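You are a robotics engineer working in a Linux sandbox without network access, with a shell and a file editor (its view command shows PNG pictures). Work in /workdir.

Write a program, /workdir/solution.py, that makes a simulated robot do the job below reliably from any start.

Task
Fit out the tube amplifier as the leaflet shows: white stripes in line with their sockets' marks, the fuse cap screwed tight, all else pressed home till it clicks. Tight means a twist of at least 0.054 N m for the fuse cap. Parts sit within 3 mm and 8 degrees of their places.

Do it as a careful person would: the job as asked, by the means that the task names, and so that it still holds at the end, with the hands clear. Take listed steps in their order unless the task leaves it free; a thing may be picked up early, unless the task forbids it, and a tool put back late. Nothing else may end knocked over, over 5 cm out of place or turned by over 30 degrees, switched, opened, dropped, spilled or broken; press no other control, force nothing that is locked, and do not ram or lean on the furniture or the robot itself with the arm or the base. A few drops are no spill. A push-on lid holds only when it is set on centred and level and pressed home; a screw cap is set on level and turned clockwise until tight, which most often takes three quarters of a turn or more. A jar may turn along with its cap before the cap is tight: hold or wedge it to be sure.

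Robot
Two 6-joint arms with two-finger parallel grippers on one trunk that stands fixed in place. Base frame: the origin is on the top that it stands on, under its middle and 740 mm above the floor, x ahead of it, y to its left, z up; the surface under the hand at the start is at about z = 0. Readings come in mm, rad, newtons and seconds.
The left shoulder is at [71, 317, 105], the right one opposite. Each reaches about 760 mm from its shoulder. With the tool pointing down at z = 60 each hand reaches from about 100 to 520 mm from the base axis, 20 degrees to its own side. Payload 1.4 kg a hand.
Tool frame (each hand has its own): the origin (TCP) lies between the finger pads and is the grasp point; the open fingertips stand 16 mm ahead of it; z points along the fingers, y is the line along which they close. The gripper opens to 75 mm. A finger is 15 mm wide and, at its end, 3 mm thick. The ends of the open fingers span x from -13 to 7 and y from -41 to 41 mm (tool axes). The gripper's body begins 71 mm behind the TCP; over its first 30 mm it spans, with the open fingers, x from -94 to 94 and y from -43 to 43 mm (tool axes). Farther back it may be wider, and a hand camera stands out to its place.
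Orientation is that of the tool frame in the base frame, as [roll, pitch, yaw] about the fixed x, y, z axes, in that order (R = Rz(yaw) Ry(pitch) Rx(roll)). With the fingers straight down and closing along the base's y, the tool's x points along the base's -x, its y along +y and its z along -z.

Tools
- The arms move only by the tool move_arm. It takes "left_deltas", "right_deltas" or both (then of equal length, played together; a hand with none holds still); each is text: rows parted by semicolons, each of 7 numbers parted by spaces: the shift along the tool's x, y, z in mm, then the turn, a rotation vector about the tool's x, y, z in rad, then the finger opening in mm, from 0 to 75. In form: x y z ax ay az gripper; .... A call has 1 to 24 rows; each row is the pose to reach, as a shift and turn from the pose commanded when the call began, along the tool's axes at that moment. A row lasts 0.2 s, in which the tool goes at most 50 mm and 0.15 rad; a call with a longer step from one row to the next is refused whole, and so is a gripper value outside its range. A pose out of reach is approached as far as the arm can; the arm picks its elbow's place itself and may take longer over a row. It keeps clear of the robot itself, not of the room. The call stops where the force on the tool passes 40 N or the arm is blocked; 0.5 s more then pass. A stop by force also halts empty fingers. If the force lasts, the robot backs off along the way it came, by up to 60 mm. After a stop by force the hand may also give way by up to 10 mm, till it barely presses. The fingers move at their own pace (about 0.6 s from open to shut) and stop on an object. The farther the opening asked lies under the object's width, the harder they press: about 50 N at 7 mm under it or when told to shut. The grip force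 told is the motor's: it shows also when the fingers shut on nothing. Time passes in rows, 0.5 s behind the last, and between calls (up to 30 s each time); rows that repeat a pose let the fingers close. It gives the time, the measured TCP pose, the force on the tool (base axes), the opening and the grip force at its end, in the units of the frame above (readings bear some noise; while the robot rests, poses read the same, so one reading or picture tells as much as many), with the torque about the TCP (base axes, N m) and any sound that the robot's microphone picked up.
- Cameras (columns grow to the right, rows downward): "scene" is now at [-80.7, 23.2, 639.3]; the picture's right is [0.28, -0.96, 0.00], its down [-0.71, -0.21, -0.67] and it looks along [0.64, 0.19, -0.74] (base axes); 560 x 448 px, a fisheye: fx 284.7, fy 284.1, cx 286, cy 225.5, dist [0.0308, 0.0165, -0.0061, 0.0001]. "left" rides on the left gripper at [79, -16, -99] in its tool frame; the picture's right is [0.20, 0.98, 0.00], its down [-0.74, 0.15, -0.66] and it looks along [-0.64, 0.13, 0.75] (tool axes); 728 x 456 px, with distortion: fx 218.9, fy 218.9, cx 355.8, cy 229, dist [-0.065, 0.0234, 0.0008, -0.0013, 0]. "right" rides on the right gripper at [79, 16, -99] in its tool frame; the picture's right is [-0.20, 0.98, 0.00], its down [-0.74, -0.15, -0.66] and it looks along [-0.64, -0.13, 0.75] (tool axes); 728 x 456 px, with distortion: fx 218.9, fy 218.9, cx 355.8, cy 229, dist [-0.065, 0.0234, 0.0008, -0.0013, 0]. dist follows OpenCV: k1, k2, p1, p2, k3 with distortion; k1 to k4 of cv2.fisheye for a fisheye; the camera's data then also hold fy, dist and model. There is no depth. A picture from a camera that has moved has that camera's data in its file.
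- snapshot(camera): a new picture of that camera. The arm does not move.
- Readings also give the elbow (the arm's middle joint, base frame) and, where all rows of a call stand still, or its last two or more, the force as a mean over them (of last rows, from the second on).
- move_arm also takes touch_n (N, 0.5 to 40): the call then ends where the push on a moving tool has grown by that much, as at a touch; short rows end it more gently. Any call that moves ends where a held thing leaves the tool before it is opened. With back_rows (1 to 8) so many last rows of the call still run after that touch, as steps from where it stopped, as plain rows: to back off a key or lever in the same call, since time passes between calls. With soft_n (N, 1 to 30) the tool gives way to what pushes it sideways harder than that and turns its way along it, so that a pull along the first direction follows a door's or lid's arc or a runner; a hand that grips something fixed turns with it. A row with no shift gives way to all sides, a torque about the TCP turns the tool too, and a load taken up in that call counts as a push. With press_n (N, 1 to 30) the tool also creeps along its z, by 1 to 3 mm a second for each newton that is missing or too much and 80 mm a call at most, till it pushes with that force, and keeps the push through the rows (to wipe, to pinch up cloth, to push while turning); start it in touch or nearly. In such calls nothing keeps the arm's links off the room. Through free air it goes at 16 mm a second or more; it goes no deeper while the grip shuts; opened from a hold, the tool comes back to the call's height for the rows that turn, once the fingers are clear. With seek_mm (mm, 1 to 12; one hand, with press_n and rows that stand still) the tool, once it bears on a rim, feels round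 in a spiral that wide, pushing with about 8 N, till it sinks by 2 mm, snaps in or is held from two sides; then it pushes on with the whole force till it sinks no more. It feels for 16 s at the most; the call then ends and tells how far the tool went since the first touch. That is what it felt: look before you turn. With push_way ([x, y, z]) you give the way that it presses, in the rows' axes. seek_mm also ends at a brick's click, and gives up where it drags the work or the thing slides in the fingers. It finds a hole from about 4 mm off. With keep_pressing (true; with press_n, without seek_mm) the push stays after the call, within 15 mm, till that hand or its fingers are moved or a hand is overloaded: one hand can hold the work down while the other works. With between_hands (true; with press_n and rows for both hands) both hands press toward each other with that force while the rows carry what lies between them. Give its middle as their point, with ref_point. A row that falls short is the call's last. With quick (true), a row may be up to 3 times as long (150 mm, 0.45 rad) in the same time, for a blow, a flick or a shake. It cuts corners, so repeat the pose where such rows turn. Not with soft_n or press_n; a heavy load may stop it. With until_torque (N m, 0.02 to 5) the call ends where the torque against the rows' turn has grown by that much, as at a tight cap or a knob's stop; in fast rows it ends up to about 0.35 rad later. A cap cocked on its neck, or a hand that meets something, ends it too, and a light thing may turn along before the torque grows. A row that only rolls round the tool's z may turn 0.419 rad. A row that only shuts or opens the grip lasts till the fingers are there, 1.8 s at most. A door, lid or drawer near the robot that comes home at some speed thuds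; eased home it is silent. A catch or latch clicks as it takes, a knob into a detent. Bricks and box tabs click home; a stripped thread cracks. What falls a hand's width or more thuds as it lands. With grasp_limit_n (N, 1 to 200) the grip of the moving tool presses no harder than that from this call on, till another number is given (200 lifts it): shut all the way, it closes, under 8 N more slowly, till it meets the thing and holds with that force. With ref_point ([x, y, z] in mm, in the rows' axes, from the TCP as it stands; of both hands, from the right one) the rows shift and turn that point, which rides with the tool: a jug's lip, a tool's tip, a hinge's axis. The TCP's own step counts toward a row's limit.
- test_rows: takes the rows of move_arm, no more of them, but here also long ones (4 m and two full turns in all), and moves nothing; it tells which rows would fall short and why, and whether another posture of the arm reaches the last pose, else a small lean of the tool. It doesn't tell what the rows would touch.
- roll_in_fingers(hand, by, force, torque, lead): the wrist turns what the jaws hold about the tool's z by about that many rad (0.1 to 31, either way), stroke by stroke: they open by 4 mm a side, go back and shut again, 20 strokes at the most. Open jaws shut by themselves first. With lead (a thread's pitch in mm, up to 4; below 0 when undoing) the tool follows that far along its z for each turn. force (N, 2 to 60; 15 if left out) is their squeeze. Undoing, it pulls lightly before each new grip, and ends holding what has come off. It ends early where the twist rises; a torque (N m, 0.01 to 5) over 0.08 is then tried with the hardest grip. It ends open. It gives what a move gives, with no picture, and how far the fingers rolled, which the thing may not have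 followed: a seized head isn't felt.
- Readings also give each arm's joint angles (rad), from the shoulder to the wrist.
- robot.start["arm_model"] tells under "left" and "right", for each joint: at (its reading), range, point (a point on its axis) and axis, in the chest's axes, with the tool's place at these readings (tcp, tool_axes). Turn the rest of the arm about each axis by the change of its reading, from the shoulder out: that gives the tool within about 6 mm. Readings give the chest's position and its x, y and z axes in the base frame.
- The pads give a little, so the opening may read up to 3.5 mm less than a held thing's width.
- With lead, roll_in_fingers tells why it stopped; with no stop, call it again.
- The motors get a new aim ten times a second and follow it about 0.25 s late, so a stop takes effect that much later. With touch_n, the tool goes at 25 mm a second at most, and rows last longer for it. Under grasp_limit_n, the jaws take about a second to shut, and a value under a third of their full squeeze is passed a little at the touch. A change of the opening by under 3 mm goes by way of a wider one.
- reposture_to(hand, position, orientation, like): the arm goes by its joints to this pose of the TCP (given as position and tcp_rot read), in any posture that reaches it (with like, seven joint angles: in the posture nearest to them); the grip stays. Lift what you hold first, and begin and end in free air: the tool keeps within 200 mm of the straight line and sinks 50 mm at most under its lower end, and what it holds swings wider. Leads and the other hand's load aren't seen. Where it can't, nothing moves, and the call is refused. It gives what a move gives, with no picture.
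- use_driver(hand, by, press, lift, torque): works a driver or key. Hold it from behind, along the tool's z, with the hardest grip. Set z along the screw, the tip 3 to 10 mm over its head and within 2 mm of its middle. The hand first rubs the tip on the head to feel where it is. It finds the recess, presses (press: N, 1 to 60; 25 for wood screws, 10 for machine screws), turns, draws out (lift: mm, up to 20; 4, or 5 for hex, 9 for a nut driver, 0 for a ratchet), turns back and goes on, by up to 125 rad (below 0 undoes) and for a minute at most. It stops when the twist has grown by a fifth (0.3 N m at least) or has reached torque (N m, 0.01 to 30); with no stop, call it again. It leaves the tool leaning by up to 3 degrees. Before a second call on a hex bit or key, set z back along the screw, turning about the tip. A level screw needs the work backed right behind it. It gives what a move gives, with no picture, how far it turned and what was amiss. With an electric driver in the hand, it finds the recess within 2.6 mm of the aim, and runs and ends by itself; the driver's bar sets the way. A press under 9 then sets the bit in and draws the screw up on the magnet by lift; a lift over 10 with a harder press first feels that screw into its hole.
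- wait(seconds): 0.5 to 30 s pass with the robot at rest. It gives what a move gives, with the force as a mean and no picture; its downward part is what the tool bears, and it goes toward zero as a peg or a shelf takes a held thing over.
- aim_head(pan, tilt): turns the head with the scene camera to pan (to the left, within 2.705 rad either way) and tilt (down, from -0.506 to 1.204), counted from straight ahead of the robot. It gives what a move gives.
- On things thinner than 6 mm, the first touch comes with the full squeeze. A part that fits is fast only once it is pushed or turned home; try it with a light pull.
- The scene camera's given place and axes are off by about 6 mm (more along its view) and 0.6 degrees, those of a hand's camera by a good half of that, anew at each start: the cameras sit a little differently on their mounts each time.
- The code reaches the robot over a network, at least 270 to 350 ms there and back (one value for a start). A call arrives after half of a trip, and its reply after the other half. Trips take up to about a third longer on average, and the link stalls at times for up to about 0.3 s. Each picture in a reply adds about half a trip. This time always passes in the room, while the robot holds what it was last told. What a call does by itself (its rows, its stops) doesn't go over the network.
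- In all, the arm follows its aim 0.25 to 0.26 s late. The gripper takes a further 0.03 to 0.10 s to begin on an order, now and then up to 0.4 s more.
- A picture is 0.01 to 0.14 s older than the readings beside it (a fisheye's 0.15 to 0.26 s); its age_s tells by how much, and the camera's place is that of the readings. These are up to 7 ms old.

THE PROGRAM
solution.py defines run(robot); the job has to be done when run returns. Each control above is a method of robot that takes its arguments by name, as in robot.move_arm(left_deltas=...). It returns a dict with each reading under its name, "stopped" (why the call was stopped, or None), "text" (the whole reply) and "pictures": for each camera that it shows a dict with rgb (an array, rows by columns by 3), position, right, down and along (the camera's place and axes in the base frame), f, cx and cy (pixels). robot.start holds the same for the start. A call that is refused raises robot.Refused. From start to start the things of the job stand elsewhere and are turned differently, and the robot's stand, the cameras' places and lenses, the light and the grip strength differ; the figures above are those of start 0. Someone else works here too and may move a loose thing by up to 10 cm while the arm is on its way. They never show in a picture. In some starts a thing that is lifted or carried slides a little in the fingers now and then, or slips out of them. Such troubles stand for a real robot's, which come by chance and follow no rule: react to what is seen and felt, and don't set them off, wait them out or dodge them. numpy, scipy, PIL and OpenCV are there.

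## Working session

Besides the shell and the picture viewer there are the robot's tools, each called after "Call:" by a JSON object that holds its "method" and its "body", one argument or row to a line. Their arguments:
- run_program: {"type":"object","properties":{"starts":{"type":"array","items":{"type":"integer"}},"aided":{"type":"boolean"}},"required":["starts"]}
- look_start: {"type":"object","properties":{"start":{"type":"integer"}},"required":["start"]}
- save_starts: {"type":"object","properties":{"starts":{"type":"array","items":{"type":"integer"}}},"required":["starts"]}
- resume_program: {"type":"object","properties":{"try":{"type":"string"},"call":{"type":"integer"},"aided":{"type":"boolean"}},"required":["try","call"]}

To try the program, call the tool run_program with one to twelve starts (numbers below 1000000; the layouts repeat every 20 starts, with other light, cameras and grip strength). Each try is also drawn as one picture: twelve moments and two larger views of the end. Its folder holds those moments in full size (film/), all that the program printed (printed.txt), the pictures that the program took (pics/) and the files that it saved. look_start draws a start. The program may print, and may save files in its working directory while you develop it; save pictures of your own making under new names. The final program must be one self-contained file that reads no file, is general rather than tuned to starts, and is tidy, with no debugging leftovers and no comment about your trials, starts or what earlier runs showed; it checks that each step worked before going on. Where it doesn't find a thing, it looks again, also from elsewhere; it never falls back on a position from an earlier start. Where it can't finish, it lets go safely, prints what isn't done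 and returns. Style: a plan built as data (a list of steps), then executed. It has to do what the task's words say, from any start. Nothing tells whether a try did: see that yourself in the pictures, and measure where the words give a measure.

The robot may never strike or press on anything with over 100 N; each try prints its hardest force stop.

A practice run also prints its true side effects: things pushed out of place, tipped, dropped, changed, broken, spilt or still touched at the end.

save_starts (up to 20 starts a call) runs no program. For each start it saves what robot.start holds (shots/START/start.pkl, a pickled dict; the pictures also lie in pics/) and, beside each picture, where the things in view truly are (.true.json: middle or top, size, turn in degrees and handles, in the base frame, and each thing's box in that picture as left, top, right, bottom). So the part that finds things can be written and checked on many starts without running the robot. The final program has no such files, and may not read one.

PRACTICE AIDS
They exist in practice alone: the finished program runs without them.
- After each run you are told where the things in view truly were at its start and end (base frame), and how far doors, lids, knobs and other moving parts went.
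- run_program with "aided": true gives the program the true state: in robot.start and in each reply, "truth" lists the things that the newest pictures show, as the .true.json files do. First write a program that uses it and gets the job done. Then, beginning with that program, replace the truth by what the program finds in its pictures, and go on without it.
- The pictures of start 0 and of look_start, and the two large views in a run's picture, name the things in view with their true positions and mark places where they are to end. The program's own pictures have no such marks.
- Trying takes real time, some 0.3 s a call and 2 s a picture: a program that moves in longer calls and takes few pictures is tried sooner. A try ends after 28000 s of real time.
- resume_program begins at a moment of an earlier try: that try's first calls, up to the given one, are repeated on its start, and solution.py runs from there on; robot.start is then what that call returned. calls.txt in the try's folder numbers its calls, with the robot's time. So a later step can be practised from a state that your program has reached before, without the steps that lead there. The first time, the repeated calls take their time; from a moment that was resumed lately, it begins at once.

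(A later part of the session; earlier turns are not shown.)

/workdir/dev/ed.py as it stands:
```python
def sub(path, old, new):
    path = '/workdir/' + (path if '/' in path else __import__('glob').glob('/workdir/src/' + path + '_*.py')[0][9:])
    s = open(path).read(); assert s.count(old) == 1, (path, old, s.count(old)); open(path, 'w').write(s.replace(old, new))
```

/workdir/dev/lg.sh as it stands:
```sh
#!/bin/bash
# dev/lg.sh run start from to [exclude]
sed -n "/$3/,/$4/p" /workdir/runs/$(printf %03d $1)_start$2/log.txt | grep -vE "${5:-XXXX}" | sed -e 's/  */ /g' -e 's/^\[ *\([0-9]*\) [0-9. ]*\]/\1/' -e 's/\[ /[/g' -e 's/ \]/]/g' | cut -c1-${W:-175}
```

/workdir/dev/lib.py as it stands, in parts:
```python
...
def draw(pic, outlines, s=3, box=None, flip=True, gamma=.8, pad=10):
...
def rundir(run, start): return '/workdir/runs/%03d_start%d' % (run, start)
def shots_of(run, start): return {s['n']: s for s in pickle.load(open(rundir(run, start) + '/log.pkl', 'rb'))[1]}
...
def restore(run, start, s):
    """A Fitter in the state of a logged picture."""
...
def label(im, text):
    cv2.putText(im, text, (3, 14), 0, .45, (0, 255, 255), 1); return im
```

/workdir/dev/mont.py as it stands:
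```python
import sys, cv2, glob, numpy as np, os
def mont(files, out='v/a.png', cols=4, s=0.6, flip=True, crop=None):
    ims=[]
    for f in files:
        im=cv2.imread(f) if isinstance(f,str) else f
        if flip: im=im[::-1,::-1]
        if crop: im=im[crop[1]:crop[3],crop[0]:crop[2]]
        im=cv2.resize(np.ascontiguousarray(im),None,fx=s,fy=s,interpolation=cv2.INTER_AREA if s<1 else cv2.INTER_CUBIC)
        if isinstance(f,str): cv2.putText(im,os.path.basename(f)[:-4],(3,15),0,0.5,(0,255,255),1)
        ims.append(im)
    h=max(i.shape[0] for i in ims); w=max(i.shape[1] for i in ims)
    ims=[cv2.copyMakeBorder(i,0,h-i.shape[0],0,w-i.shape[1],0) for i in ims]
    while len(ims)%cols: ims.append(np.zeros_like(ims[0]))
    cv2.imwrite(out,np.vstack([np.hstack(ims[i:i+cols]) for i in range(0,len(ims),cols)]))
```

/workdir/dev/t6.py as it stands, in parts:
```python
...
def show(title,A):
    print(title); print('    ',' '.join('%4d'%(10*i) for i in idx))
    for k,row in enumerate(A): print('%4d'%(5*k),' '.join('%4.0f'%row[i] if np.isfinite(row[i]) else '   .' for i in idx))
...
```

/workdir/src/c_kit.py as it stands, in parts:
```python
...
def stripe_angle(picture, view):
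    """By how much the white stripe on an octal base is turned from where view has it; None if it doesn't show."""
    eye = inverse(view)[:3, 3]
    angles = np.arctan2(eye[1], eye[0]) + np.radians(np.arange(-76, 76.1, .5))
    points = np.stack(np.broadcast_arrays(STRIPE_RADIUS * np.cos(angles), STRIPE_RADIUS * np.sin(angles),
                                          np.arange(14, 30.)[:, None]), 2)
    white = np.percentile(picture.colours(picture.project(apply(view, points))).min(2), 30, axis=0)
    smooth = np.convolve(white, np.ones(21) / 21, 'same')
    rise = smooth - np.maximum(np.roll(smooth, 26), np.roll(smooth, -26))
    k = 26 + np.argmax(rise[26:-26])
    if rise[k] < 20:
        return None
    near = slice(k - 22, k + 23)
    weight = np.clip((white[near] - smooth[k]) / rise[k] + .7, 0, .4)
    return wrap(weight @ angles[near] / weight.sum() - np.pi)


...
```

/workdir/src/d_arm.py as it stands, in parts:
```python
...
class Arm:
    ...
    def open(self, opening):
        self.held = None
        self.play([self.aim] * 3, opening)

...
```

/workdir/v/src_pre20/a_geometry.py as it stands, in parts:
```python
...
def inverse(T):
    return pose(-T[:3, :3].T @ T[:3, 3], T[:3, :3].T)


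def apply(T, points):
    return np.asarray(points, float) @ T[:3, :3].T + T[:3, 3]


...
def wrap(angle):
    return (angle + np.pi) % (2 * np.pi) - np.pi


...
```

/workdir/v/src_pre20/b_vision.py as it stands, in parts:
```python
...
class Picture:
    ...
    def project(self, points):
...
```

```bash
cd /workdir; cat src/f_work.py src/g_run.py
```

```text
# ---------------------------------------------------------------- the work

SPARE = 8.              # mm between the part and each open finger
ATTEMPTS = 6            # at one step of the plan
HOPELESS = -90.         # the rating of a pose that can't be used
# The tries at a seat: mm off its axis (along the hand's heading, and across), and newtons at most on its rim.
TRIES = [(0, 0, 5), (0, 0, 5), (0, 0, 9), (1.7, 0, 5), (-1.7, 0, 5), (0, 1.5, 5), (0, -1.5, 5)]
ROW = np.radians(6)     # the cap's turn in one row
TIGHT = .15             # N m of twist, well above the wrist's friction plus what the cap needs


def backed(tools, kind):
    """Tool poses drawn back along the fingers till these are clear of a part that they had between them."""
    lean = np.arccos(np.clip(-tools[..., 2, 2], -1, 1))
    way = 17 + np.minimum((kind.height - kind.grip_at + 4) / np.maximum(np.cos(lean), .1),
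                          (kind.radius + 14) / np.maximum(np.sin(lean), .1))
    result = tools.copy()
    result[..., :3, 3] -= way[..., None] * tools[..., :3, 2]
    return result


def grips_of(kind):
    """Tool poses in a part's frame, by lean and by heading."""
    leans, headings = np.radians(np.arange(0, kind.most_lean + 1, 5)), np.radians(np.arange(0, 360, 10))
    tools = np.array([[leaning((0, 0, 0), heading, lean) for heading in headings] for lean in leans])
    tools[..., :3, 3] = kind.grip_at * UP - tools[..., :3, :3] @ PAD
    return tools


class Fitter(Cell):
    """Takes the parts from their trays to their sockets."""

    # ---- choosing

    def rate(self, arm, part, tools, lift):
        """How good these tool poses are for taking or leaving the part: clear of all else, and easy to reach."""
        flat = tools.reshape(-1, 4, 4)
        aside = np.abs(wrap(heading_of(flat) - arm.kin.bearing(flat[:, :3, 3])))
        scores, ok = np.full(len(flat), -np.inf), np.flatnonzero((aside < 2) & (flat[:, 2, 2] < -.2))
        back, room = backed(flat, part.kind), np.ones(len(flat))
        for choices in ([flat], [pose(lift * UP) @ flat], [back, arm.outward(back, EASE - .05)]):
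            if len(ok):
                room[ok] = np.minimum(room[ok], np.max([arm.joints_for(poses[ok])[1] for poses in choices], 0))
                ok = ok[room[ok] > .08]
        if len(ok):
            balls, obstacles = hand_balls(part.kind.width + 2 * SPARE, arm.mount[:3, 3]), self.bench.obstacles([part])
            tips, rest = (clearance(flat[ok], balls[(balls[:, 2] > -12) == tip], obstacles) for tip in (True, False))
            gaps = np.array([tips + 3, np.minimum(rest, clearance(back[ok], balls, obstacles) - 2)])
            reach = np.linalg.norm(flat[ok, :2, 3] - arm.kin.base[:2], axis=1)
            scores[ok] = (np.minimum(gaps - 12, 0) + 4 * np.minimum(gaps - 6, 0)).sum(0)
            scores[ok] -= 4 * aside[ok] + (reach / 300) ** 2 + 80 * np.maximum(.28 - room[ok], 0)
        return scores.reshape(tools.shape[:-2])

    def rate_socket(self, arm, part, tools):
        """Like rate, at the part's socket; a short reach is stiffer, and a stripe should face the camera."""
        scores = self.rate(arm, part, tools, part.socket.free - part.socket.home + 8)
        scores -= (np.linalg.norm(tools[..., :2, 3] - arm.kin.base[:2], axis=-1) / 300) ** 2
        if part.kind.keyed:
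            scores -= 10 * np.maximum(np.abs(wrap(heading_of(tools) - yaw_of(part.socket.in_base()))) - 1., 0)
        return scores

    def choose_grip(self, part):
        """The arm, and the tool's pose in the part's frame, that serve best both to take the part and to fit it."""
        grips, choices = grips_of(part.kind), []
        for arm in self.arms:
            take = self.rate(arm, part, part.in_base() @ grips, 22)
            if np.isfinite(take).any():
                put = self.rate_socket(arm, part, part.socket.in_base() @ grips)
                total = take + (put if part.kind.keyed else put.max(1, keepdims=True)) - np.arange(len(grips))[:, None]
                for hand, grip in part.shunned:
                    total -= 6 * (hand is arm) * ((grips * grip)[..., :3, :3].sum((2, 3)) > 1 + 2 * np.cos(.3))
                best = np.unravel_index(np.argmax(total), total.shape)
                choices.append((total[best], arm, grips[best]))
        score, arm, grip = max(choices, key=lambda c: c[0], default=(-np.inf, None, None))
        if score < HOPELESS:
            raise Trouble(f'there is no way to grip the {part.name}')
        return arm, grip

    def choose_turn(self, arm, part):
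        """The turn in its socket that suits the held part best."""
        turns = [0.] if part.kind.keyed else np.radians(np.arange(0, 360, 10))
        scores = self.rate_socket(arm, part, np.array([part.socket.in_base(t) for t in turns]) @ inverse(arm.hold))
        if scores.max() < HOPELESS:
            raise Trouble(f"the {part.name} can't be fitted as it is held")
        return turns[np.argmax(scores)]

    def choose_stroke(self, arm, part):
        """The longest clockwise run of turns on its holder, a row apart, through which the hand can take the cap."""
        turns = -ROW * np.arange(120)
        scores = self.rate(arm, part, np.array([part.socket.in_base(t) for t in turns]) @ inverse(arm.hold), 25)
        for rows in range(24, 5, -3):
            worst = [scores[k:k + rows + 1].min() for k in range(60)]
            if max(worst) > -14:
                return turns[np.argmax(worst):][:rows + 1]
        raise Trouble('there is no room to turn the cap')

    # ---- taking

    def take(self, part):
        """Picks the part up, unless a hand has it; returns that arm."""
        if part.seat is None:
            return part.hand
        for _ in range(4):
            if part.astray:
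                self.hunt(part.hand, part)
            arm, grip = part.hand, part.grip = self.choose_grip(part)
            self.park(self.arms[arm is self.left])
            self.travel(arm, arm.eased(backed(part.in_base() @ grip, part.kind)), part.kind.width + 2 * SPARE + 2)
            picture = self.look(arm, part.station, [part])
            part.astray = not self.confirm(arm, picture, part)
            if not part.astray and not self.neighbour_moved(arm, picture, part) and self.close_in(arm, part, grip):
                return self.grasp(arm, part)
        raise Trouble(f'the {part.name} is never where it was seen')

    def hunt(self, arm, part):
        """Looks for a part at and around its last place."""
        if not any(self.confirm(arm, view, part) or self.find(arm, view, part) for view in self.views_of(arm, part)):
            raise Trouble(f'the {part.name} is not to be found standing anywhere near')
        part.astray = False

    def neighbour_moved(self, arm, picture, part):
        """Whether one of the parts that stand free near this one has a new place."""
        near = [other for other in self.bench.parts.values()
                if other is not part and other.station is part.station and other.seat.flat
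                and np.linalg.norm((other.pose - part.pose)[:2, 3]) < 130]
        return any([self.misses(arm, picture, other) and self.find(arm, picture, other, .62) for other in near])

    def close_in(self, arm, part, grip):
        """Brings the open fingers round the part; backs out and says so if the part is gone."""
        along = (part.in_base() @ grip)[:3, 2]
        arm.approach(part.in_base() @ grip, along, tries=1)
        part.astray = not self.confirm(arm, self.look(arm, part.station, [part]), part)
        if part.astray:
            self.draw_back(arm, part)
            return False
        sideways, height = arm.miss(part.in_base() @ grip)
        if sideways > .9 or height > 1.5:
            arm.approach(part.in_base() @ grip, along, within=.9)
        return True

    def grasp(self, arm, part):
        """Shuts the fingers on the part, notes how it sits in them, and lifts it."""
        kind = part.kind
        arm.shut(kind.force)
        if not arm.grips(kind):
            raise Trouble(f'the fingers did not get the {part.name}')
        self.look(arm, part.station, [part])
        hold = inverse(arm.tool) @ part.in_base()
        arm.taken = arm.hold = pose((0, -apply(hold, kind.grip_at * UP)[1], 0)) @ hold
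        arm.held, part.seat = part, None
        arm.glide(arm.eased(pose(22 * UP) @ arm.tool), 4.)
        return arm

    # ---- setting down

    def foot(self, arm, seat):
        """How far the held part's foot is beside the seat's axis, and its height."""
        foot = (inverse(seat.station.pose) @ arm.tool @ arm.hold)[:3, 3]
        return np.hypot(*(foot[:2] - seat.place)), foot[2]

    def line_up(self, arm, seat, turned, height, off=(0, 0), within=.7):
        """Brings the held part over a seat, by sight."""
        for _ in range(3):
            arm.approach(seat.in_base(turned, height, off) @ inverse(arm.hold), within=within)
            self.see_hold(arm, self.look(arm, seat.station))
            error = step_of(inverse(seat.in_base(turned, height, off)) @ arm.tool @ arm.hold)
            if np.hypot(*error[:2]) < 1.3 * within and abs(error[2]) < 3 and np.linalg.norm(error[3:]) < .04:
                return

    def sink(self, arm, seat, turned, off, most, is_home):
        """Lowers the lined-up part in short steps till is_home(its foot's height, the push) holds; tells if it did.

        Where the part sticks, the hand stirs it and pushes harder: with most newtons at most while it is on the rim.
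        """
        lead, force = arm.aim - arm.joints, 0.
        for _ in range(16):
            height = self.foot(arm, seat)[1]
            entered, lower = height < seat.rim - 2.5, max(min(height, seat.rim + 1) - 3.5, seat.home - 1)
            if force > (16 if entered else most):
                return False
            goals = [seat.in_base(turned, z, off) for z in np.linspace(height, lower, 4)[1:]]
            for angle in np.arange(9 if force else 0) * np.pi / 4:
                stir = (1.5 if entered else 1 + .8 * min(force, 5)) * np.array([np.cos(angle), np.sin(angle)])
                goals.append(seat.in_base(turned + .06 * arm.held.kind.keyed * np.sin(2 * angle), lower, off + stir))
            aims = arm.joints_for(np.array(goals + goals[2:3] * 2) @ inverse(arm.hold))[0] + lead
            share = np.minimum(np.arange(1, len(aims) + 1) / (3 if force < 3 else 1), 1)
            arm.play(aims + np.outer(share, arm.pushing(-force * UP, (arm.tool @ arm.hold)[:3, 3])))
            aside, now = self.foot(arm, seat)
            if is_home(now, force):
                return True
            if aside > 4:
                return False
            if now > height - 1.2:
                force += 2.5 if force < 5 else 4
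        return False

    def insert(self, arm, seat, turned, is_home):
        """Carries the held part to a seat and gets it home; if it sticks, lifts it and tries again, also beside."""
        self.travel(arm, arm.eased(seat.in_base(turned, seat.free + 16) @ inverse(arm.hold)))
        self.see_hold(arm, self.look(arm, seat.station))
        if seat.free > seat.rim + 6:
            self.line_up(arm, seat, turned, seat.free + 4, within=1.)
        for radial, across, most in TRIES:
            off = (turn(heading_of(inverse(seat.station.pose) @ arm.tool) * UP) @ (radial, across, 0))[:2]
            self.line_up(arm, seat, turned, seat.rim + 4, off)
            if self.sink(arm, seat, turned, off, most, is_home):
                return
            arm.relax()
            arm.glide(pose((seat.rim + 6 - self.foot(arm, seat)[1]) * UP) @ arm.tool, 3.)
            self.see_hold(arm, self.look(arm, seat.station))
        raise Trouble(f'the {arm.held.name} does not go home')

    def let_go(self, arm, part):
        arm.relax()
        arm.open(part.kind.width + 2 * SPARE - 4)

    def draw_back(self, arm, part):
        """Takes the open fingers away from a part."""
        arm.glide(arm.eased(backed(arm.tool, part.kind), .5), 8.)

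    def put_back(self, arm):
        """Sets a held part down where it was taken."""
        part, seat = arm.held, arm.held.store
        self.insert(arm, seat, yaw_of(part.pose), lambda foot, push: foot < seat.home + 1 + .8 * push)
        part.settle(seat, yaw_of(part.pose))
        self.let_go(arm, part)
        self.draw_back(arm, part)

    # ---- the steps of the plan

    def fit(self, arm, part, is_home, fall=0.):
        """Gets the held part home in its socket and leaves it there."""
        self.insert(arm, part.socket, self.choose_turn(arm, part), is_home)
        part.settle(part.socket, height=part.socket.home - fall)
        self.let_go(arm, part)
        self.draw_back(arm, part)

    def press_in(self, part):
        """Presses a part into its socket till it clicks."""
        if part.seat is not part.socket:
            arm = self.take(part)
            snaps = arm.snaps
            self.fit(arm, part, lambda foot, push: arm.snaps > snaps)
        self.inspect(part)

    def drop_in(self, part):
        """Lowers the fuse into its holder as far as the fingers can go, or till it stands on the bottom."""
        if part.seat is not part.socket:
            home = part.socket.home
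            self.fit(self.take(part), part, lambda foot, push: foot < home + (8 if push >= 5 else 3), FUSE_FALL)
        self.inspect(part)

    def screw_on(self, part):
        """Screws the cap on its holder till it is tight."""
        if part.seat is not part.socket:
            self.set_on(part)
        self.tighten(part)
        self.inspect(part)

    def set_on(self, part):
        """Sets the cap on its holder and starts it on the thread."""
        arm, seat = self.take(part), part.socket
        turns = self.choose_stroke(arm, part)
        self.insert(arm, seat, turns[0], lambda foot, push: foot < seat.home + 1.5)
        if self.turn_cap(arm, seat, turns, seat.home):
            arm.glide(seat.in_base(turns[0]) @ inverse(arm.hold))
            raise Trouble('the cap sits askew')
        part.settle(seat, height=seat.home - PITCH * (turns[0] - turns[-1]) / (2 * np.pi))
        self.let_go(arm, part)

    def turn_cap(self, arm, seat, turns, height):
        """One stroke with the cap in the fingers; tells whether the twist rose and stayed up."""
        lead, risen = arm.sag + arm.pushing(-1.5 * UP, (arm.tool @ arm.hold)[:3, 3]), False
        aims = arm.joints_for([seat.in_base(t, height - 1) @ inverse(arm.hold) for t in turns[1:]])[0] + lead
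        while len(aims):
            rows = 1 if risen else 3
            arm.play(aims[:rows])
            if arm.twist > (TIGHT if risen else 2 * TIGHT):
                return True
            aims, risen = aims[rows:], arm.twist > TIGHT
        return False

    def tighten(self, part):
        """Turns the cap clockwise, stroke by stroke, till it is tight."""
        arm, seat, kind = part.hand, part.socket, part.kind
        arm.hold = inverse(part.grip)
        turns = self.choose_stroke(arm, part)
        for _ in range(int(24 / (turns[0] - turns[-1]))):
            height = part.pose[2, 3]
            start = seat.in_base(turns[0], height) @ inverse(arm.hold)
            if max(arm.miss(start)) < 12:
                arm.glide(start)
            else:
                self.travel(arm, arm.eased(backed(start, kind)), kind.width + 2 * SPARE)
            self.look(arm, seat.station, [part])
            arm.approach(seat.in_base(turns[0], height) @ inverse(arm.hold), within=.8, tries=2)
            arm.shut(30)
            if not arm.grips(kind):
                self.let_go(arm, part)
                self.draw_back(arm, part)
                self.inspect(part)
                raise Trouble('the fingers did not get the cap')
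            tight = self.turn_cap(arm, seat, turns, height)
            sunk = max(height - PITCH * (turns[0] - turns[-1]) / (2 * np.pi), CAP_TIGHT_AT)
            part.settle(seat, height=CAP_TIGHT_AT if tight else sunk)
            self.let_go(arm, part)
            if tight:
                return self.draw_back(arm, part)
        raise Trouble('the cap does not get tight')

    def inspect(self, part):
        """Sees that a part has stayed in its socket."""
        arm, root = part.hand, np.diag(spread((.3, .3, 1.), (.5, .5, .01)))
        for picture in self.views_of(arm, part):
            if self.fit_part(arm, picture, part, part.in_base(), root)[0].support > STILL:
                part.fitted = True
                return
        self.lose(part, part.in_base())
        raise Trouble(f'the {part.name} is not in its socket')

    # ---- troubles

    def lose(self, part, last):
        """Notes that a part has gone from this pose: it is to be looked for below, or in its store if that is near."""
        if np.linalg.norm((last - part.store.in_base())[:2, 3]) > 15:
            part.store = self.bench.spot(last[:2, 3])
        part.settle(part.store, yaw_of(inverse(part.store.station.pose) @ last))
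        part.astray = True

    def free(self, arm, part):
        """Gets a hand into free air, with the part if it still has it."""
        if arm.held and not arm.grips(part.kind):
            arm.held = None
            self.lose(part, arm.tool @ arm.hold)
        if arm.held:
            arm.relax()
            aside, height = self.foot(arm, part.socket)
            rise = part.socket.free + 6 - height if aside < 15 else 0
            arm.glide(arm.eased(pose(max(rise, 15) * UP) @ arm.tool))
            return
        if arm.opening == 0:
            self.let_go(arm, part)
        if arm.tool[2, 3] < 150:
            self.draw_back(arm, part)

    def recover(self, part, trouble, regrip):
        """Frees the hand after a trouble, and finds a lost station again; regrip: it also sets its load down."""
        arm = part.hand
        if arm:
            self.free(arm, part)
        if isinstance(trouble, Lost):
            for each in self.arms:
                self.park(each)
            self.locate_all([trouble.station])
        elif arm and (regrip or not arm.held):
            part.shunned.append((arm, part.grip))
        if regrip and arm and arm.held:
            self.put_back(arm)

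    def carry_out(self, action, part):
        """Does one step of the plan. After a trouble it tries again, also with other grips; at last it lets go."""
        trouble = None
        for attempt in range(ATTEMPTS + 2):
            try:
                if trouble:
                    self.recover(part, trouble, regrip=attempt % 2 == 0 or attempt >= ATTEMPTS)
                if attempt >= ATTEMPTS:
                    break
                return getattr(self, action)(part)
            except Trouble as error:
                trouble = error
                print(f'{part.name}: {trouble}')
        raise trouble

    def finish(self):
        """Takes the hands clear."""
        for arm in self.arms:
            try:
                self.park(arm)
            except Trouble as trouble:
                print(f'while clearing the {arm.name} hand: {trouble}')


# ---------------------------------------------------------------- the plan, in the leaflet's order

PLAN = [
    ('press_in', 'bulb'), ('drop_in', 'fuse'),
    ('press_in', 'dome'), ('screw_on', 'fuse cap'),
    ('press_in', 'knob 1'), ('press_in', 'knob 2'),
    ('press_in', 'small tube 1'), ('press_in', 'small tube 2'), ('press_in', 'small tube 3'),
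    ('press_in', 'shield 1'), ('press_in', 'shield 2'), ('press_in', 'shield 3'),
    ('press_in', 'rectifier'),
    ('press_in', 'capacitor'),
    ('press_in', 'output tube 1'), ('press_in', 'output tube 2')]


def run(robot):
    fitter = Fitter(robot)
    try:
        fitter.survey()
        for action, name in PLAN:
            fitter.carry_out(action, fitter.bench.parts[name])
    except Trouble as trouble:
        print('Giving up:', trouble)
    fitter.finish()
    missing = [name for _, name in PLAN if not fitter.bench.parts[name].fitted]
    print('Not done: ' + ', '.join(missing) if missing else 'The amplifier is fitted out.')
```

```bash
cd /workdir; for s in 100 101 102 103 104 105 106 107 108 109 110 111; do echo -n "$s: "; grep -E "stripe|hold step" runs/020_start$s/log.txt | awk '/stripe/{sf=$NF; st=$(NF-3); have=1; next} have{ n=split($0,a,"truth "); split(a[2],b," "); printf "%s[%s|%s|%s] ", substr(b[1],1,3), sf, st, $NF; have=0}' | cut -c1-420; echo; done
```

```text
100: rec[-41|0.6|0/1] rec[-42|0.1|-1/0] rec[-42|0.2|-1/0] rec[-42|-0.2|-1/-0] can[8|-0.1|-1/-1] can[8|0.0|0/-0] out[21|0.2|0/0] out[21|-0.1|-1/-0] out[21|-0.1|-1/-0] out[41|-1.9|0/-2] out[43|1.2|1/1] out[42|0.2|0/0] out[42|-0.0|0/-0] 

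101: rec[-43|-0.1|-1/-0] rec[-43|0.1|0/0] rec[-43|-0.2|-1/-0] can[7|0.2|-1/-1] can[7|-0.0|0/0] can[7|0.0|-1/-0] out[11|0.1|0/0] out[11|-0.1|-1/-0] out[-33|-1.6|-1/-2] out[-31|0.2|1/-0] out[-31|-0.1|1/0] 

102: rec[-42|0.2|0/0] rec[-42|-0.2|0/-0] can[8|0.1|-1/-1] can[7|0.0|0/0] can[7|0.0|0/-0] out[10|0.3|1/1] out[10|-0.2|0/-0] out[40|-0.8|0/-1] out[41|-0.2|1/-0] out[41|-0.3|1/-0] 

103: rec[-42|0.4|-1/0] rec[-42|-0.2|-1/0] rec[-42|0.0|-1/0] can[8|-0.1|-1/-1] can[8|-0.1|0/-0] can[8|0.0|0/0] out[2|-0.0|0/0] out[2|0.4|-1/0] out[2|-0.2|-1/-0] out[-32|-1.7|-2/-2] out[-31|0.0|1/0] out[-31|-0.1|1/0] out[-30|0.1|1/0] 

104: rec[-43|0.1|0/0] rec[-43|0.3|0/0] can[6|-2.2|-3/-3] can[9|0.2|0/1] can[8|-0.1|0/0] out[3|-0.1|0/0] out[3|-0.1|0/-0] out[3|0.0|0/0] out[-33|-1.1|-1/-1] out[-32|0.3|0/0] out[-33|-0.2|0/0] 

105: rec[-42|0.6|0/1] rec[-43|0.3|-1/0] can[7|-0.2|-1/-1] can[7|-0.7|0/-1] can[8|-0.2|0/-0] can[8|-0.3|1/-0] out[2|-0.4|0/0] out[2|0.8|-1/0] out[2|-0.2|-1/-0] out[-33|-2.8|-1/-3] out[-30|0.4|2/1] out[-31|-0.4|1/-1] out[-30|0.3|2/0] 

106: rec[-53|0.4|-1/0] rec[-54|0.5|-1/1] rec[-54|-0.3|-2/-0] rec[-54|-0.2|-1/0] can[6|0.1|-1/-1] can[6|0.1|0/0] can[6|-0.0|0/0] can[6|0.0|0/-0] out[-8|0.9|1/1] out[-9|-0.3|-1/-0] out[-9|-0.0|0/-0] out[52|-3.4|0/-3] out[55|3.4|4/3] out[51|3.4|0/3] out[48|-5.2|-3/-5] out[53|0.4|2/0] out[53|1.2|2/1] out[52|-3.5|1/-4] out[55|2.9|5/3] 

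107: rec[-43|0.2|0/0] rec[-44|0.1|-1/-0] can[6|0.1|-1/-0] can[6|-0.0|0/0] can[6|0.1|0/-0] out[-8|0.6|0/1] out[-9|-0.0|-1/-0] out[-9|-0.1|-1/-0] out[-34|-2.1|-1/-2] out[-32|0.2|1/0] 

108: rec[-41|0.4|0/0] rec[-42|0.5|0/1] can[8|-0.2|-1/-1] can[8|0.1|0/0] out[-7|1.5|1/2] out[-8|-0.2|-1/-0] out[-8|-0.2|-1/-0] out[52|-2.1|0/-2] out[54|0.2|2/-0] out[54|2.5|2/2] out[52|-2.5|0/-3] 

109: rec[-42|0.4|0/1] rec[-42|-0.2|-1/-0] can[8|0.1|-1/-1] can[8|0.1|0/0] can[8|-0.0|0/0] out[11|-0.4|0/-0] out[11|0.3|0/0] out[11|0.0|0/0] out[51|1.8|0/2] out[49|0.4|-2/0] out[49|-0.1|-2/-0] 

110: rec[-43|-0.1|-1/-0] rec[-43|-0.0|-1/-0] rec[-43|0.0|-1/0] can[7|-0.1|-1/-1] can[7|0.0|0/0] can[7|-0.0|-1/-0] out[10|0.5|0/0] out[10|-0.2|-1/-0] out[10|0.0|0/0] out[-33|-0.7|-1/-0] out[-33|-0.5|0/-1] out[-32|-0.0|0/-0] 

111: rec[-44|1.2|1/1] rec[-45|-0.2|-1/-0] can[6|0.1|0/-1] can[6|-0.0|0/-0] can[6|0.0|1/0] out[11|1.6|2/2] out[10|-0.5|0/-1] out[10|0.3|1/0] out[-44|0.4|1/0] out[-45|-0.3|0/-0] 
```

```bash
cd /workdir; cat dev/debug.py | head -150; cat dev/lib.py
```

```text
# ---- development only
import pickle, time, traceback
np.set_printoptions(precision=2, suppress=True, linewidth=220)
SHOTS, CALLS, LINES, SLIDES = [], [], [], []
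def deg(s): return np.r_[s[:3], np.degrees(s[3:])]
def say(*a):
    LINES.append('[%4d %6.1f] ' % (SPY.n, SPY.t) + ' '.join(str(x) for x in a))
def save():
    open('log.txt', 'w').write('\n'.join(LINES) + '\n'); pickle.dump((CALLS, SHOTS), open('log.pkl', 'wb'))
class Spy:
    def __init__(s, robot): s.r = robot; s.start = robot.start; s.Refused = robot.Refused; s.n = 0; s.t = 0; s.truth = None
    def __getattr__(s, name):
        f = getattr(s.r, name)
        def call(**kw):
            try: r = f(**kw)
            except s.Refused as e:
                say('   REFUSED', name, e); raise
            s.n += 1; s.t = r.get('time', s.t); s.last = r
            CALLS.append((s.n, name, {k: v for k, v in kw.items()}, {k: v for k, v in r.items() if k not in ('pictures', 'text', 'truth')}))
            if r.get('pictures'): s.truth = r.get('truth')
            known = ('left_', 'right_', 'chest', 'head pan', 'time', 'left joints', 'right joints', 'taken')
            extra = [l for l in r['text'].split('\n') if not l.startswith(known)]
            if extra or r['stopped']: say('   <%s>' % name, r['stopped'], '|', ' | '.join(extra))
            return r
        return call
def hook(cls, name, before=None, after=None):
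    f = getattr(cls, name)
    def g(self, *a, **k):
        state = before(self, *a, **k) if before else None
        try: r = f(self, *a, **k)
        except Trouble as e:
            say('   TROUBLE in', name, ':', e); raise
        if after: after(self, state, r, *a, **k)
        return r
    setattr(cls, name, g)
def hl(T): return 'heading %.0f lean %.0f' % (np.degrees(heading_of(T)), np.degrees(np.arccos(-T[2, 2])))
def shot(cell, arm, picture, **more):
    if not hasattr(picture, 'shot'):
        picture.shot = dict(n=SPY.n, hand=arm.name, truth=SPY.truth); SHOTS.append(picture.shot)
    picture.shot.update(mount=arm.mount.copy(), width=arm.width, tool=arm.tool, joints=arm.joints.copy(), held=arm.held and arm.held.name, hold=arm.hold, taken=arm.taken, offsets=arm.offsets,
                        stations=[s.pose for s in cell.bench.stations], parts={p.name: (p.station and p.station.name, p.pose) for p in cell.bench.parts.values()}, **more)
def _sight(c, before, f, arm, station, picture, but=()):
    before, fresh = before
    say('   sight', arm.name, station.name, 'fresh' * fresh, 'support %.2f n %d' % (f.support, f.count) if f else 'FAILED', deg(step_of(inverse(before) @ inverse(station.pose) @ arm.tool)))
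    shot(c, arm, picture, station=station.name, but=[p.name for p in but], before=before)
hook(Cell, 'sight', lambda c, arm, station, *a, **k: (inverse(station.pose) @ arm.tool, arm.travelled), _sight)
def _fit_part(c, _, r, arm, picture, part, at, root, start=None):
    if arm.held is part: SLIDES.append('%.2f/%d' % (r[0].support, r[0].count))
    else: say('      fit_part', part.name, 'support %.2f n %d' % (r[0].support, r[0].count), deg(step_of(inverse(at) @ r[1])))
    shot(c, arm, picture); picture.shot.setdefault('fits', []).append((part.name, at, r[1], r[0].support))
hook(Cell, 'fit_part', None, _fit_part)
def truth_line(c, arm):
    if not SPY.truth or not arm.held: return ''
    T = {}
    ch = [t for t in SPY.truth if t['name'] == 'amplifier chassis']
    if not ch: return ''
    C = flat_pose(*ch[0]['centre'][:2], 0, np.radians(ch[0]['yaw'] + 90))
    mine = inverse(c.bench.chassis.pose) @ arm.tool @ arm.hold; mid = apply(mine, arm.held.kind.height / 2 * UP)
    t = min(SPY.truth, key=lambda t: np.linalg.norm(apply(inverse(C), t['centre']) - mid))
    return '| truth %s minus mine %s tilt %s/%.1f yaw %.0f/%.0f' % (t['name'], apply(inverse(C), t['centre']) - mid, t['tilt'], np.degrees(tilt_of(mine)), np.degrees(wrap(np.radians(t['yaw'] - ch[0]['yaw']))), np.degrees(yaw_of(mine)))
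def _hold(c, before, f, arm, picture):
    mine = inverse(arm.held.socket.in_base()) @ arm.tool @ arm.hold
    say('      slides', ' '.join(SLIDES), 'SLID' * int(abs((inverse(before[1]) @ arm.taken)[2, 3]) > .01)); SLIDES.clear(); before = before[0]
    say('   hold step', deg(step_of(inverse(before) @ arm.hold)), 'foot', mine[:3, 3], truth_line(c, arm)); shot(c, arm, picture)
hook(Cell, 'see_hold', lambda c, arm, p: (arm.hold, arm.taken), _hold)
hook(Cell, 'locate', None, lambda c, _, r, s, p: say('locate', s.name, r, s.pose[:2, 3], round(np.degrees(yaw_of(s.pose)), 1)))
hook(Cell, 'find', None, lambda c, _, r, arm, pic, part, *a, **k: say('   FIND', part.name, r, part.pose[:3, 3]))
hook(Cell, 'travel', lambda c, arm, goal, *a, **k: say('  travel', arm.name, goal[:3, 3].round(), hl(goal)))
hook(Arm, 'approach', None, lambda a, _, r, goal, *x, **k: say('   approach miss', (a.tool - goal)[:3, 3], 'sag', a.sag * 1000))
hook(Arm, 'find_mount', None, lambda a, _, r, p: say('   mount', a.name, a.mount_known, a.mount[:3, 3]))
hook(Arm, 'shut', None, lambda a, _, r, f: say('   shut: width', a.width, 'force', SPY.last[a.name + '_grip_force']))
hook(Fitter, 'take', lambda c, part: say('TAKE', part.name))
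hook(Fitter, 'insert', lambda c, arm, seat, *a, **k: say('INSERT', arm.held.name, 'BACK' * (seat is arm.held.store)))
hook(Fitter, 'inspect', lambda c, part: say('LEAVE', part.name))
SINKING = []
def _sink_end(c, _, r, arm, seat, *a, **k):
    SINKING.clear(); say('  SINK', arm.held.name if arm.held else 'fuse cap', r)
hook(Fitter, 'sink', lambda c, arm, part, *a, **k: SINKING.append((c, part)), _sink_end)
hook(Fitter, 'turn_cap', lambda c, arm, part, *a, **k: SINKING.append((c, part)), _sink_end)
hook(Fitter, 'recover', lambda c, part, trouble, regrip: (SINKING.clear(), say('RECOVER', part.name, trouble, regrip)))
_stripe = stripe_angle
def stripe_angle(picture, view):
    a = _stripe(picture, view); eye = inverse(view)[:3, 3]
    say('      stripe', a and round(np.degrees(a), 1), 'seen from %.0f' % np.degrees(wrap(np.arctan2(eye[1], eye[0]) - np.pi))); return a
def _play(arm, _, r, aims, *a, **k):
    if SINKING:
        part = SINKING[0][1]
        mine = inverse(part.in_base()) @ arm.tool @ arm.hold
        say('      rows', len(aims), 'foot', deg(step_of(mine)), 'F', SPY.last[arm.name + '_ft_force'], 'Tz', arm.twist, 'w', arm.width)
hook(Arm, 'play', None, _play)
def _init(c, _, r, robot):
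    global CELL; CELL = c
hook(Cell, '__init__', None, _init)
_run = run
def run(robot):
    global SPY
    SPY = Spy(robot)
    try: _run(SPY)
    except Exception:
        say(traceback.format_exc()); print(traceback.format_exc()[-400:])
    say('END cpu %.0f' % time.process_time()); print('ended at', SPY.n, SPY.t); save()
import pickle, glob, json, sys, os, time
for f in sorted(glob.glob('/workdir/src/[a-y]_*.py')): exec(open(f).read())
exec(open('/workdir/dev/mont.py').read())
np.set_printoptions(precision=2,suppress=True,linewidth=200)
def deg(s): return np.r_[s[:3], np.degrees(s[3:])]
def readpose(r,h): return pose(r[h+'_position'],Rotation.from_euler('xyz',r[h+'_tcp_rot']).as_matrix())
def start_of(n): return pickle.load(open(f'/workdir/shots/{n%20}/start.pkl','rb'))
def load(run, start=""):
    d=glob.glob(f'/workdir/runs/{run:03d}_*{start}')[0]
    return pickle.load(open(d+'/log.pkl','rb'))
def draw(pic, outlines, s=3, box=None, flip=True, gamma=.8, pad=10):
    im=np.clip((pic.rgb[...,::-1]/255.)**gamma*255,0,255).astype(np.uint8)
    if box is None:
        P=np.vstack([o[0] for o in outlines]); box=(max(0,int(P[:,0].min())-pad),max(0,int(P[:,1].min())-pad),min(pic.width,int(P[:,0].max())+pad),min(pic.height,int(P[:,1].max())+pad))
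    im=cv2.resize(im[box[1]:box[3],box[0]:box[2]],None,fx=s,fy=s,interpolation=cv2.INTER_CUBIC)
    for P,w in outlines:
        w=np.ones(len(P)) if w is None else w
        for p,ww in zip(P,w):
            q=((p-box[:2]+.5)*s-.5)*16
            cv2.circle(im,(int(q[0]),int(q[1])),14,(0,255,0) if ww>.35 else (255,0,255),-1,cv2.LINE_AA,4)
    return np.ascontiguousarray(im[::-1,::-1]) if flip else im

def rundir(run, start): return '/workdir/runs/%03d_start%d' % (run, start)
def shots_of(run, start): return {s['n']: s for s in pickle.load(open(rundir(run, start) + '/log.pkl', 'rb'))[1]}
def picture_of(run, start, s, cover=True):
    d = rundir(run, start); ns = [int(l.split()[0]) for l in open(d + '/calls.txt') if 'snapshot' in l]
    fs = sorted((f for f in os.listdir(d + '/pics') if f.endswith('.png') and not f.startswith('000_')), key=lambda f: int(f.split('_')[0]))
    f = d + '/pics/' + fs[ns.index(s['n'])][:-4]
    d = json.load(open(f + '.json')); d['rgb'] = cv2.imread(f + '.png')[..., ::-1].copy(); p = Picture(d)
    if cover:
        for points in fingers(s['width']) + [PALM]: p.cover(apply(inverse(s['mount']), points), 2)
    return p
class Stub: pass
def restore(run, start, s):
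    """A Fitter in the state of a logged picture."""
    r = Stub(); r.start = start_of(start); F = Fitter(r); arm = F.left if s['hand'] == 'left' else F.right
    for st, T in zip(F.bench.stations, s['stations']): st.pose = T
    for name, (st, T) in s['parts'].items():
        p = F.bench.parts[name]; p.pose = T; p.seat = st and (p.socket if st == 'chassis' else p.store)
    arm.mount, arm.mount_known, arm.width, arm.joints, arm.offsets = s['mount'], True, s['width'], s['joints'], s['offsets']
    arm.local = inverse(arm.modelled()) @ s['tool']; arm.held = s['held'] and F.bench.parts[s['held']]; arm.hold, arm.taken = s['hold'], s['taken']
    return F, arm, picture_of(run, start, s)
def label(im, text):
    cv2.putText(im, text, (3, 14), 0, .45, (0, 255, 255), 1); return im
```

```bash
cd /workdir; export OMP_NUM_THREADS=1; cat dev/mont.py | head -20; cat > dev/t_stripe.py <<'EOF'
exec(open('/workdir/dev/lib.py').read())
def crop(run, start, n):
    s = shots_of(run, start)[n]; F, arm, p = restore(run, start, s)
    view = inverse(arm.mount) @ arm.hold
    a = np.radians(np.arange(0, 360, 10))
    ring = np.vstack([np.c_[15.65*np.cos(a), 15.65*np.sin(a), z+0*a] for z in (11.9, 33)])
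    st = np.c_[np.full(6, -16.35), np.zeros(6), np.linspace(14, 29, 6)]
    im = draw(p, [(p.project(apply(view, ring)), np.zeros(len(ring))), (p.project(apply(view, st)), None)], s=6, pad=14)
    return label(cv2.resize(im, (420, int(420*im.shape[0]/im.shape[1]))), '%d %d' % (start, n))
ims = []
for run, start in ((20, 106), (23, 206)):
    ns = [int(l[1:5]) for l in open(rundir(run, start) + '/log.txt') if 'stripe' in l and abs(int(l.split()[-1])) > 47]
    print(ns)
    ims += [crop(run, start, n) for n in (ns[-8:-2] if run == 20 else ns[-12:-10] + ns[-8:-4])]
h = max(i.shape[0] for i in ims)
ims = [cv2.copyMakeBorder(i, 0, h - i.shape[0], 0, 0, 0) for i in ims]
cv2.imwrite('v/stripes2.png', np.vstack([np.hstack(ims[k:k+4]) for k in range(0, 12, 4)]))
EOF
python3 dev/t_stripe.py 2>&1 | head
```

```text
import sys, cv2, glob, numpy as np, os
def mont(files, out='v/a.png', cols=4, s=0.6, flip=True, crop=None):
    ims=[]
    for f in files:
        im=cv2.imread(f) if isinstance(f,str) else f
        if flip: im=im[::-1,::-1]
        if crop: im=im[crop[1]:crop[3],crop[0]:crop[2]]
        im=cv2.resize(np.ascontiguousarray(im),None,fx=s,fy=s,interpolation=cv2.INTER_AREA if s<1 else cv2.INTER_CUBIC)
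        if isinstance(f,str): cv2.putText(im,os.path.basename(f)[:-4],(3,15),0,0.5,(0,255,255),1)
        ims.append(im)
    h=max(i.shape[0] for i in ims); w=max(i.shape[1] for i in ims)
    ims=[cv2.copyMakeBorder(i,0,h-i.shape[0],0,w-i.shape[1],0) for i in ims]
    while len(ims)%cols: ims.append(np.zeros_like(ims[0]))
    cv2.imwrite(out,np.vstack([np.hstack(ims[i:i+cols]) for i in range(0,len(ims),cols)]))
[430, 433, 437, 441, 528, 532, 536, 539, 546, 549, 551, 555]
[396, 399, 401, 405, 408, 412, 416, 419, 440, 444, 447, 451, 460, 463, 472, 474]
```

View /workdir/v/stripes2.png

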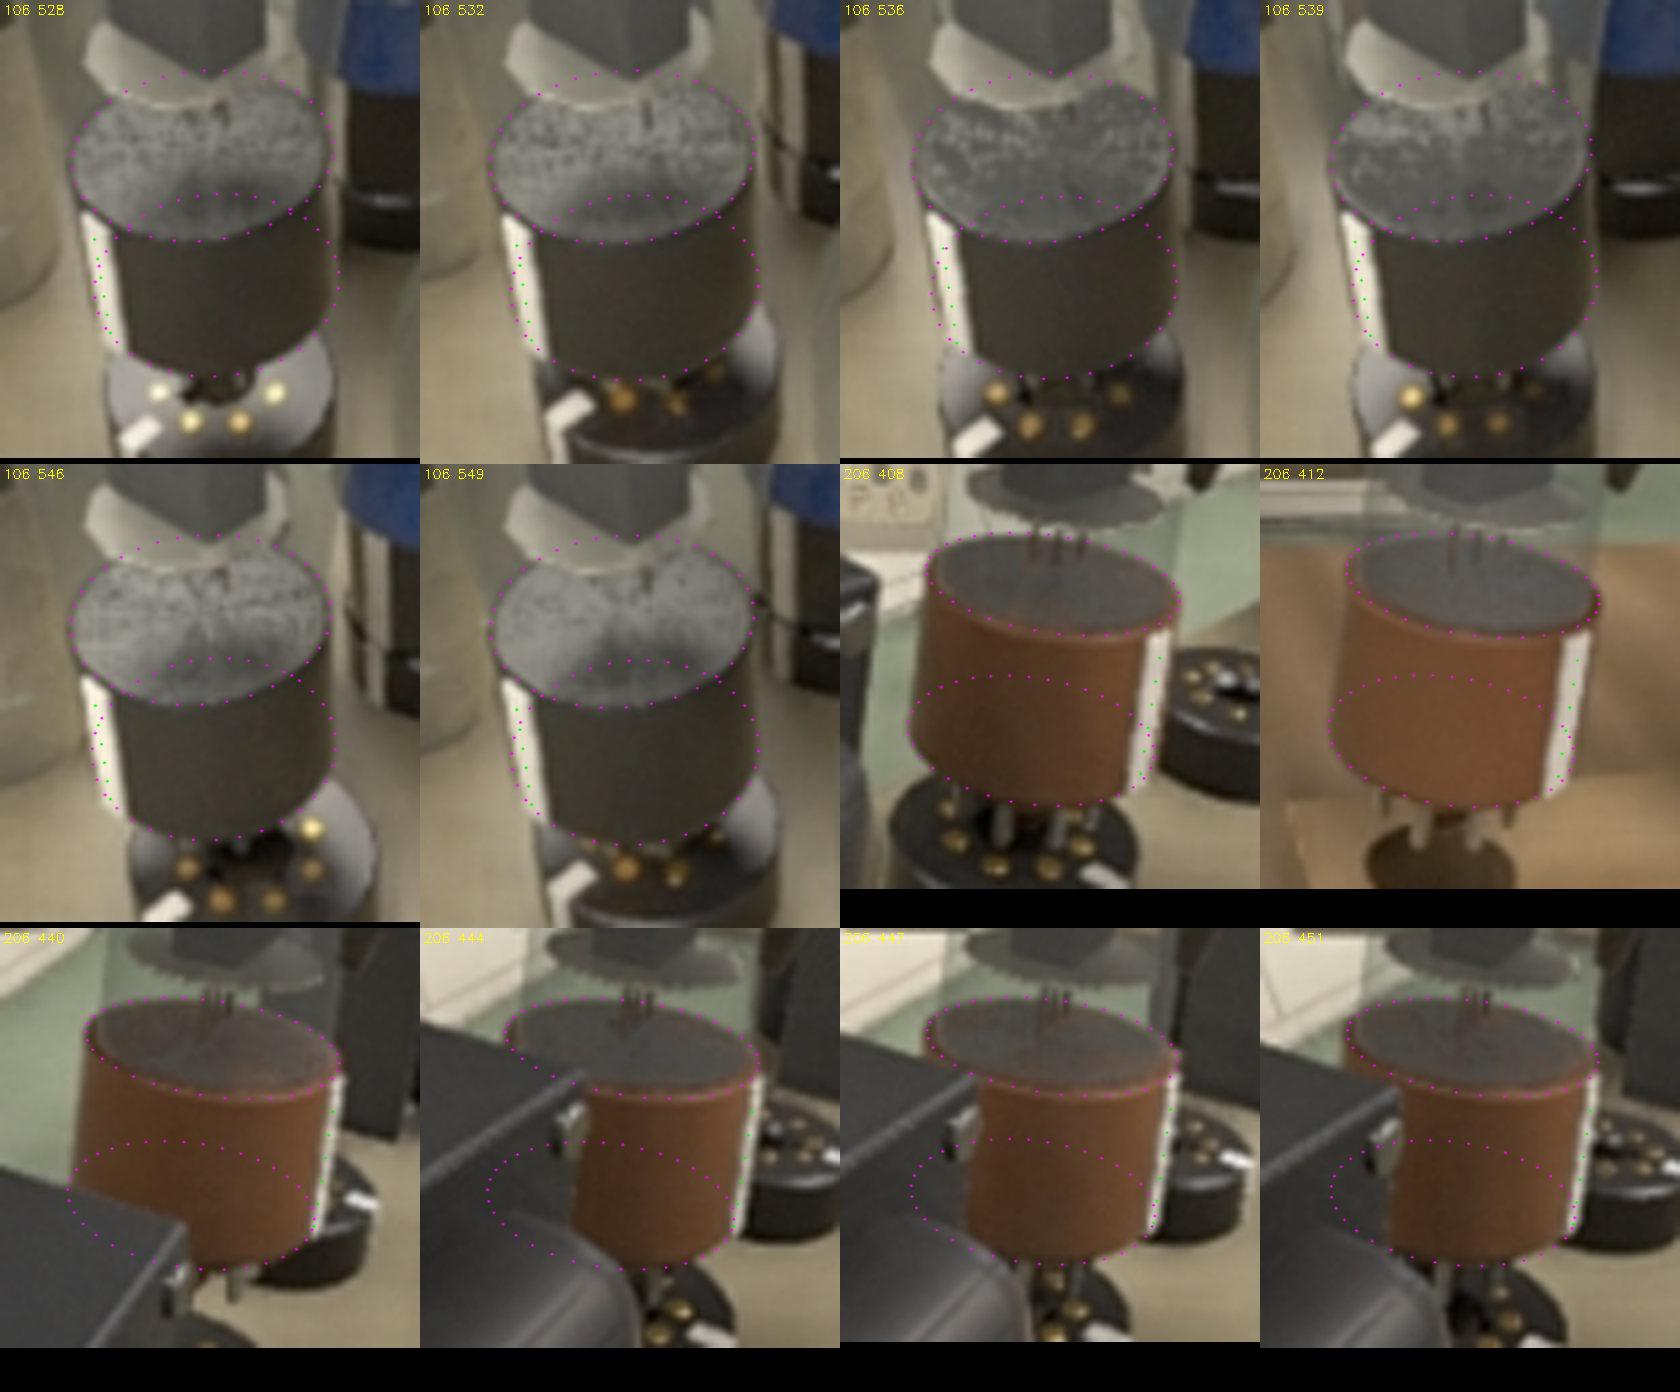

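```bash
cd /workdir; export OMP_NUM_THREADS=1; cp -r src v/src_023; cat > dev/e1.py <<'EOF'
exec(open('/workdir/dev/ed.py').read())
sub('c', '''    """By how much the white stripe on an octal base is turned from where view has it; None if it doesn't show."""
    eye = inverse(view)[:3, 3]
    angles = np.arctan2(eye[1], eye[0]) + np.radians(np.arange(-76, 76.1, .5))
''', '''    """By how much to turn an octal base from view for its white stripe to lie as seen; None if that doesn't show.

    The nearer the stripe is to the base's outline, the less it tells, and the less of the difference is taken.
    """
    eye, aside = inverse(view)[:3, 3], np.radians(np.arange(-76, 76.1, .5))
    angles = np.arctan2(eye[1], eye[0]) + aside
''')
sub('c', '''    if rise[k] < 20:
        return None
''', '''    if rise[k] < 20 or abs(aside[k]) > np.radians(60):
        return None
''')
sub('c', "return wrap(weight @ angles[near] / weight.sum() - np.pi)", "return wrap(weight @ angles[near] / weight.sum() - np.pi) * np.cos(aside[k]) ** 2")
EOF
python3 dev/e1.py; grep -n "def stripe_angle" -A20 src/c_kit.py; for s in 201 206; do W=170 dev/lg.sh 23 $s "INSERT fuse $" "TAKE dome" "slides|approach" | head -24; done
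```

```text
224:def stripe_angle(picture, view):
225-    """By how much to turn an octal base from view for its white stripe to lie as seen; None if that doesn't show.
226-
227-    The nearer the stripe is to the base's outline, the less it tells, and the less of the difference is taken.
228-    """
229-    eye, aside = inverse(view)[:3, 3], np.radians(np.arange(-76, 76.1, .5))
230-    angles = np.arctan2(eye[1], eye[0]) + aside
231-    points = np.stack(np.broadcast_arrays(STRIPE_RADIUS * np.cos(angles), STRIPE_RADIUS * np.sin(angles),
232-                                          np.arange(14, 30.)[:, None]), 2)
233-    white = np.percentile(picture.colours(picture.project(apply(view, points))).min(2), 30, axis=0)
234-    smooth = np.convolve(white, np.ones(21) / 21, 'same')
235-    rise = smooth - np.maximum(np.roll(smooth, 26), np.roll(smooth, -26))
236-    k = 26 + np.argmax(rise[26:-26])
237-    if rise[k] < 20 or abs(aside[k]) > np.radians(60):
238-        return None
239-    near = slice(k - 22, k + 23)
240-    weight = np.clip((white[near] - smooth[k]) / rise[k] + .7, 0, .4)
241-    return wrap(weight @ angles[near] / weight.sum() - np.pi) * np.cos(aside[k]) ** 2
242-
243-
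244-def part_balls(kind):
78 INSERT fuse 
78 travel left [253. 280. 117.] heading -7 lean 0
80 sight left chassis fresh support 0.72 n 1047 [0.66 -0.25 -1.16 -0.44 -0.13 0.02]
80 hold step [0. 0. 0. 0. 0. 0.] foot [0.25 -0.59 31.82] | truth glass fuse minus mine [0.92 -0.11 -0.57] tilt 0/0.3 yaw -71/-70
83 sight left chassis support 0.72 n 1018 [0.04 -0.86 -0.14 -0.06 -0.02 0.17]
83 hold step [0. 0. 0. 0. 0. 0.] foot [0.38 -1.15 19.25] | truth glass fuse minus mine [0.87 0.46 -0.] tilt 0/0.2 yaw -72/-70
87 sight left chassis support 0.72 n 1014 [-0.29 0.14 0.25 0.01 0. 0.05]
87 hold step [0. 0. 0. 0. 0. 0.] foot [-0.45 0.52 18.62] | truth glass fuse minus mine [0.62 -0.35 -0.37] tilt 0/0.1 yaw -71/-70
88 rows 5 foot [-0. -0.11 12.89 -0.23 0.45 -70.14] F [-0.2, -0.3, 0.4] Tz 0.0 w 5.6
89 rows 5 foot [-0.01 0.09 10.79 -0.23 0.45 -70.02] F [0.2, -0.2, 0.7] Tz 0.01 w 5.6
90 rows 5 foot [0.11 -0.31 7.99 -0.16 0.35 -70.02] F [-0.4, 0.3, 0.7] Tz 0.03 w 5.6
91 rows 5 foot [-0.06 -0.22 4.98 -0.23 0.45 -70.08] F [0.9, 0.0, 0.2] Tz 0.03 w 5.6
92 rows 5 foot [-0.21 -0.24 1.48 -0.2 0.4 -70.14] F [0.4, 0.5, 0.3] Tz 0.01 w 5.6
92 SINK fuse True
95 LEAVE fuse
96 sight left chassis support 0.73 n 1069 [-0.21 0.63 -0.08 0.02 -0.04 -0.2]
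96 fit_part fuse support 0.76 n 59 [-0.02 0.1 -0.21 -0.23 -0.04 0.]
96 TAKE dome
75 INSERT fuse 
75 travel left [309. 273. 116.] heading -5 lean 0
77 sight left chassis fresh support 0.71 n 1060 [-0.77 -0.77 -1.02 -0.38 0.04 -0.08]
77 hold step [0. 0. 0. 0. 0. 0.] foot [-0.31 -0.58 33.43] | truth glass fuse minus mine [-1.45 -0.41 -0.18] tilt 0/0.2 yaw -50/-50
79 sight left chassis support 0.73 n 1026 [0.11 0.46 0.24 -0.08 0.02 0.02]
79 hold step [0. 0. 0. 0. 0. 0.] foot [0.12 0.14 18.98] | truth glass fuse minus mine [-1.01 -0.04 -0.73] tilt 0/0.2 yaw -50/-50
80 rows 5 foot [-0.5 -0.35 12.89 -0.26 0.06 -50.14] F [1.3, 0.1, 1.8] Tz 0.02 w 5.4
81 rows 5 foot [-0.98 -0.19 9.48 -0.3 0.17 -50.08] F [0.6, 0.6, -0.2] Tz 0.0 w 5.4
82 rows 5 foot [-0.55 0.15 6.29 -0.26 0.06 -50.2] F [0.4, -0.2, 0.8] Tz -0.03 w 5.4
83 rows 5 foot [-0.9 0.02 2.78 -0.3 0.17 -50.14] F [-0.2, -0.3, 0.3] Tz -0.04 w 5.4
83 SINK fuse True
86 LEAVE fuse
87 sight left chassis support 0.73 n 1073 [-0.33 -0.83 0.09 -0.03 -0.13 0.15]
87 fit_part fuse support 0.70 n 59 [-0.02 -0.05 -0.52 0.05 -0.03 0.]
87 TAKE dome
```

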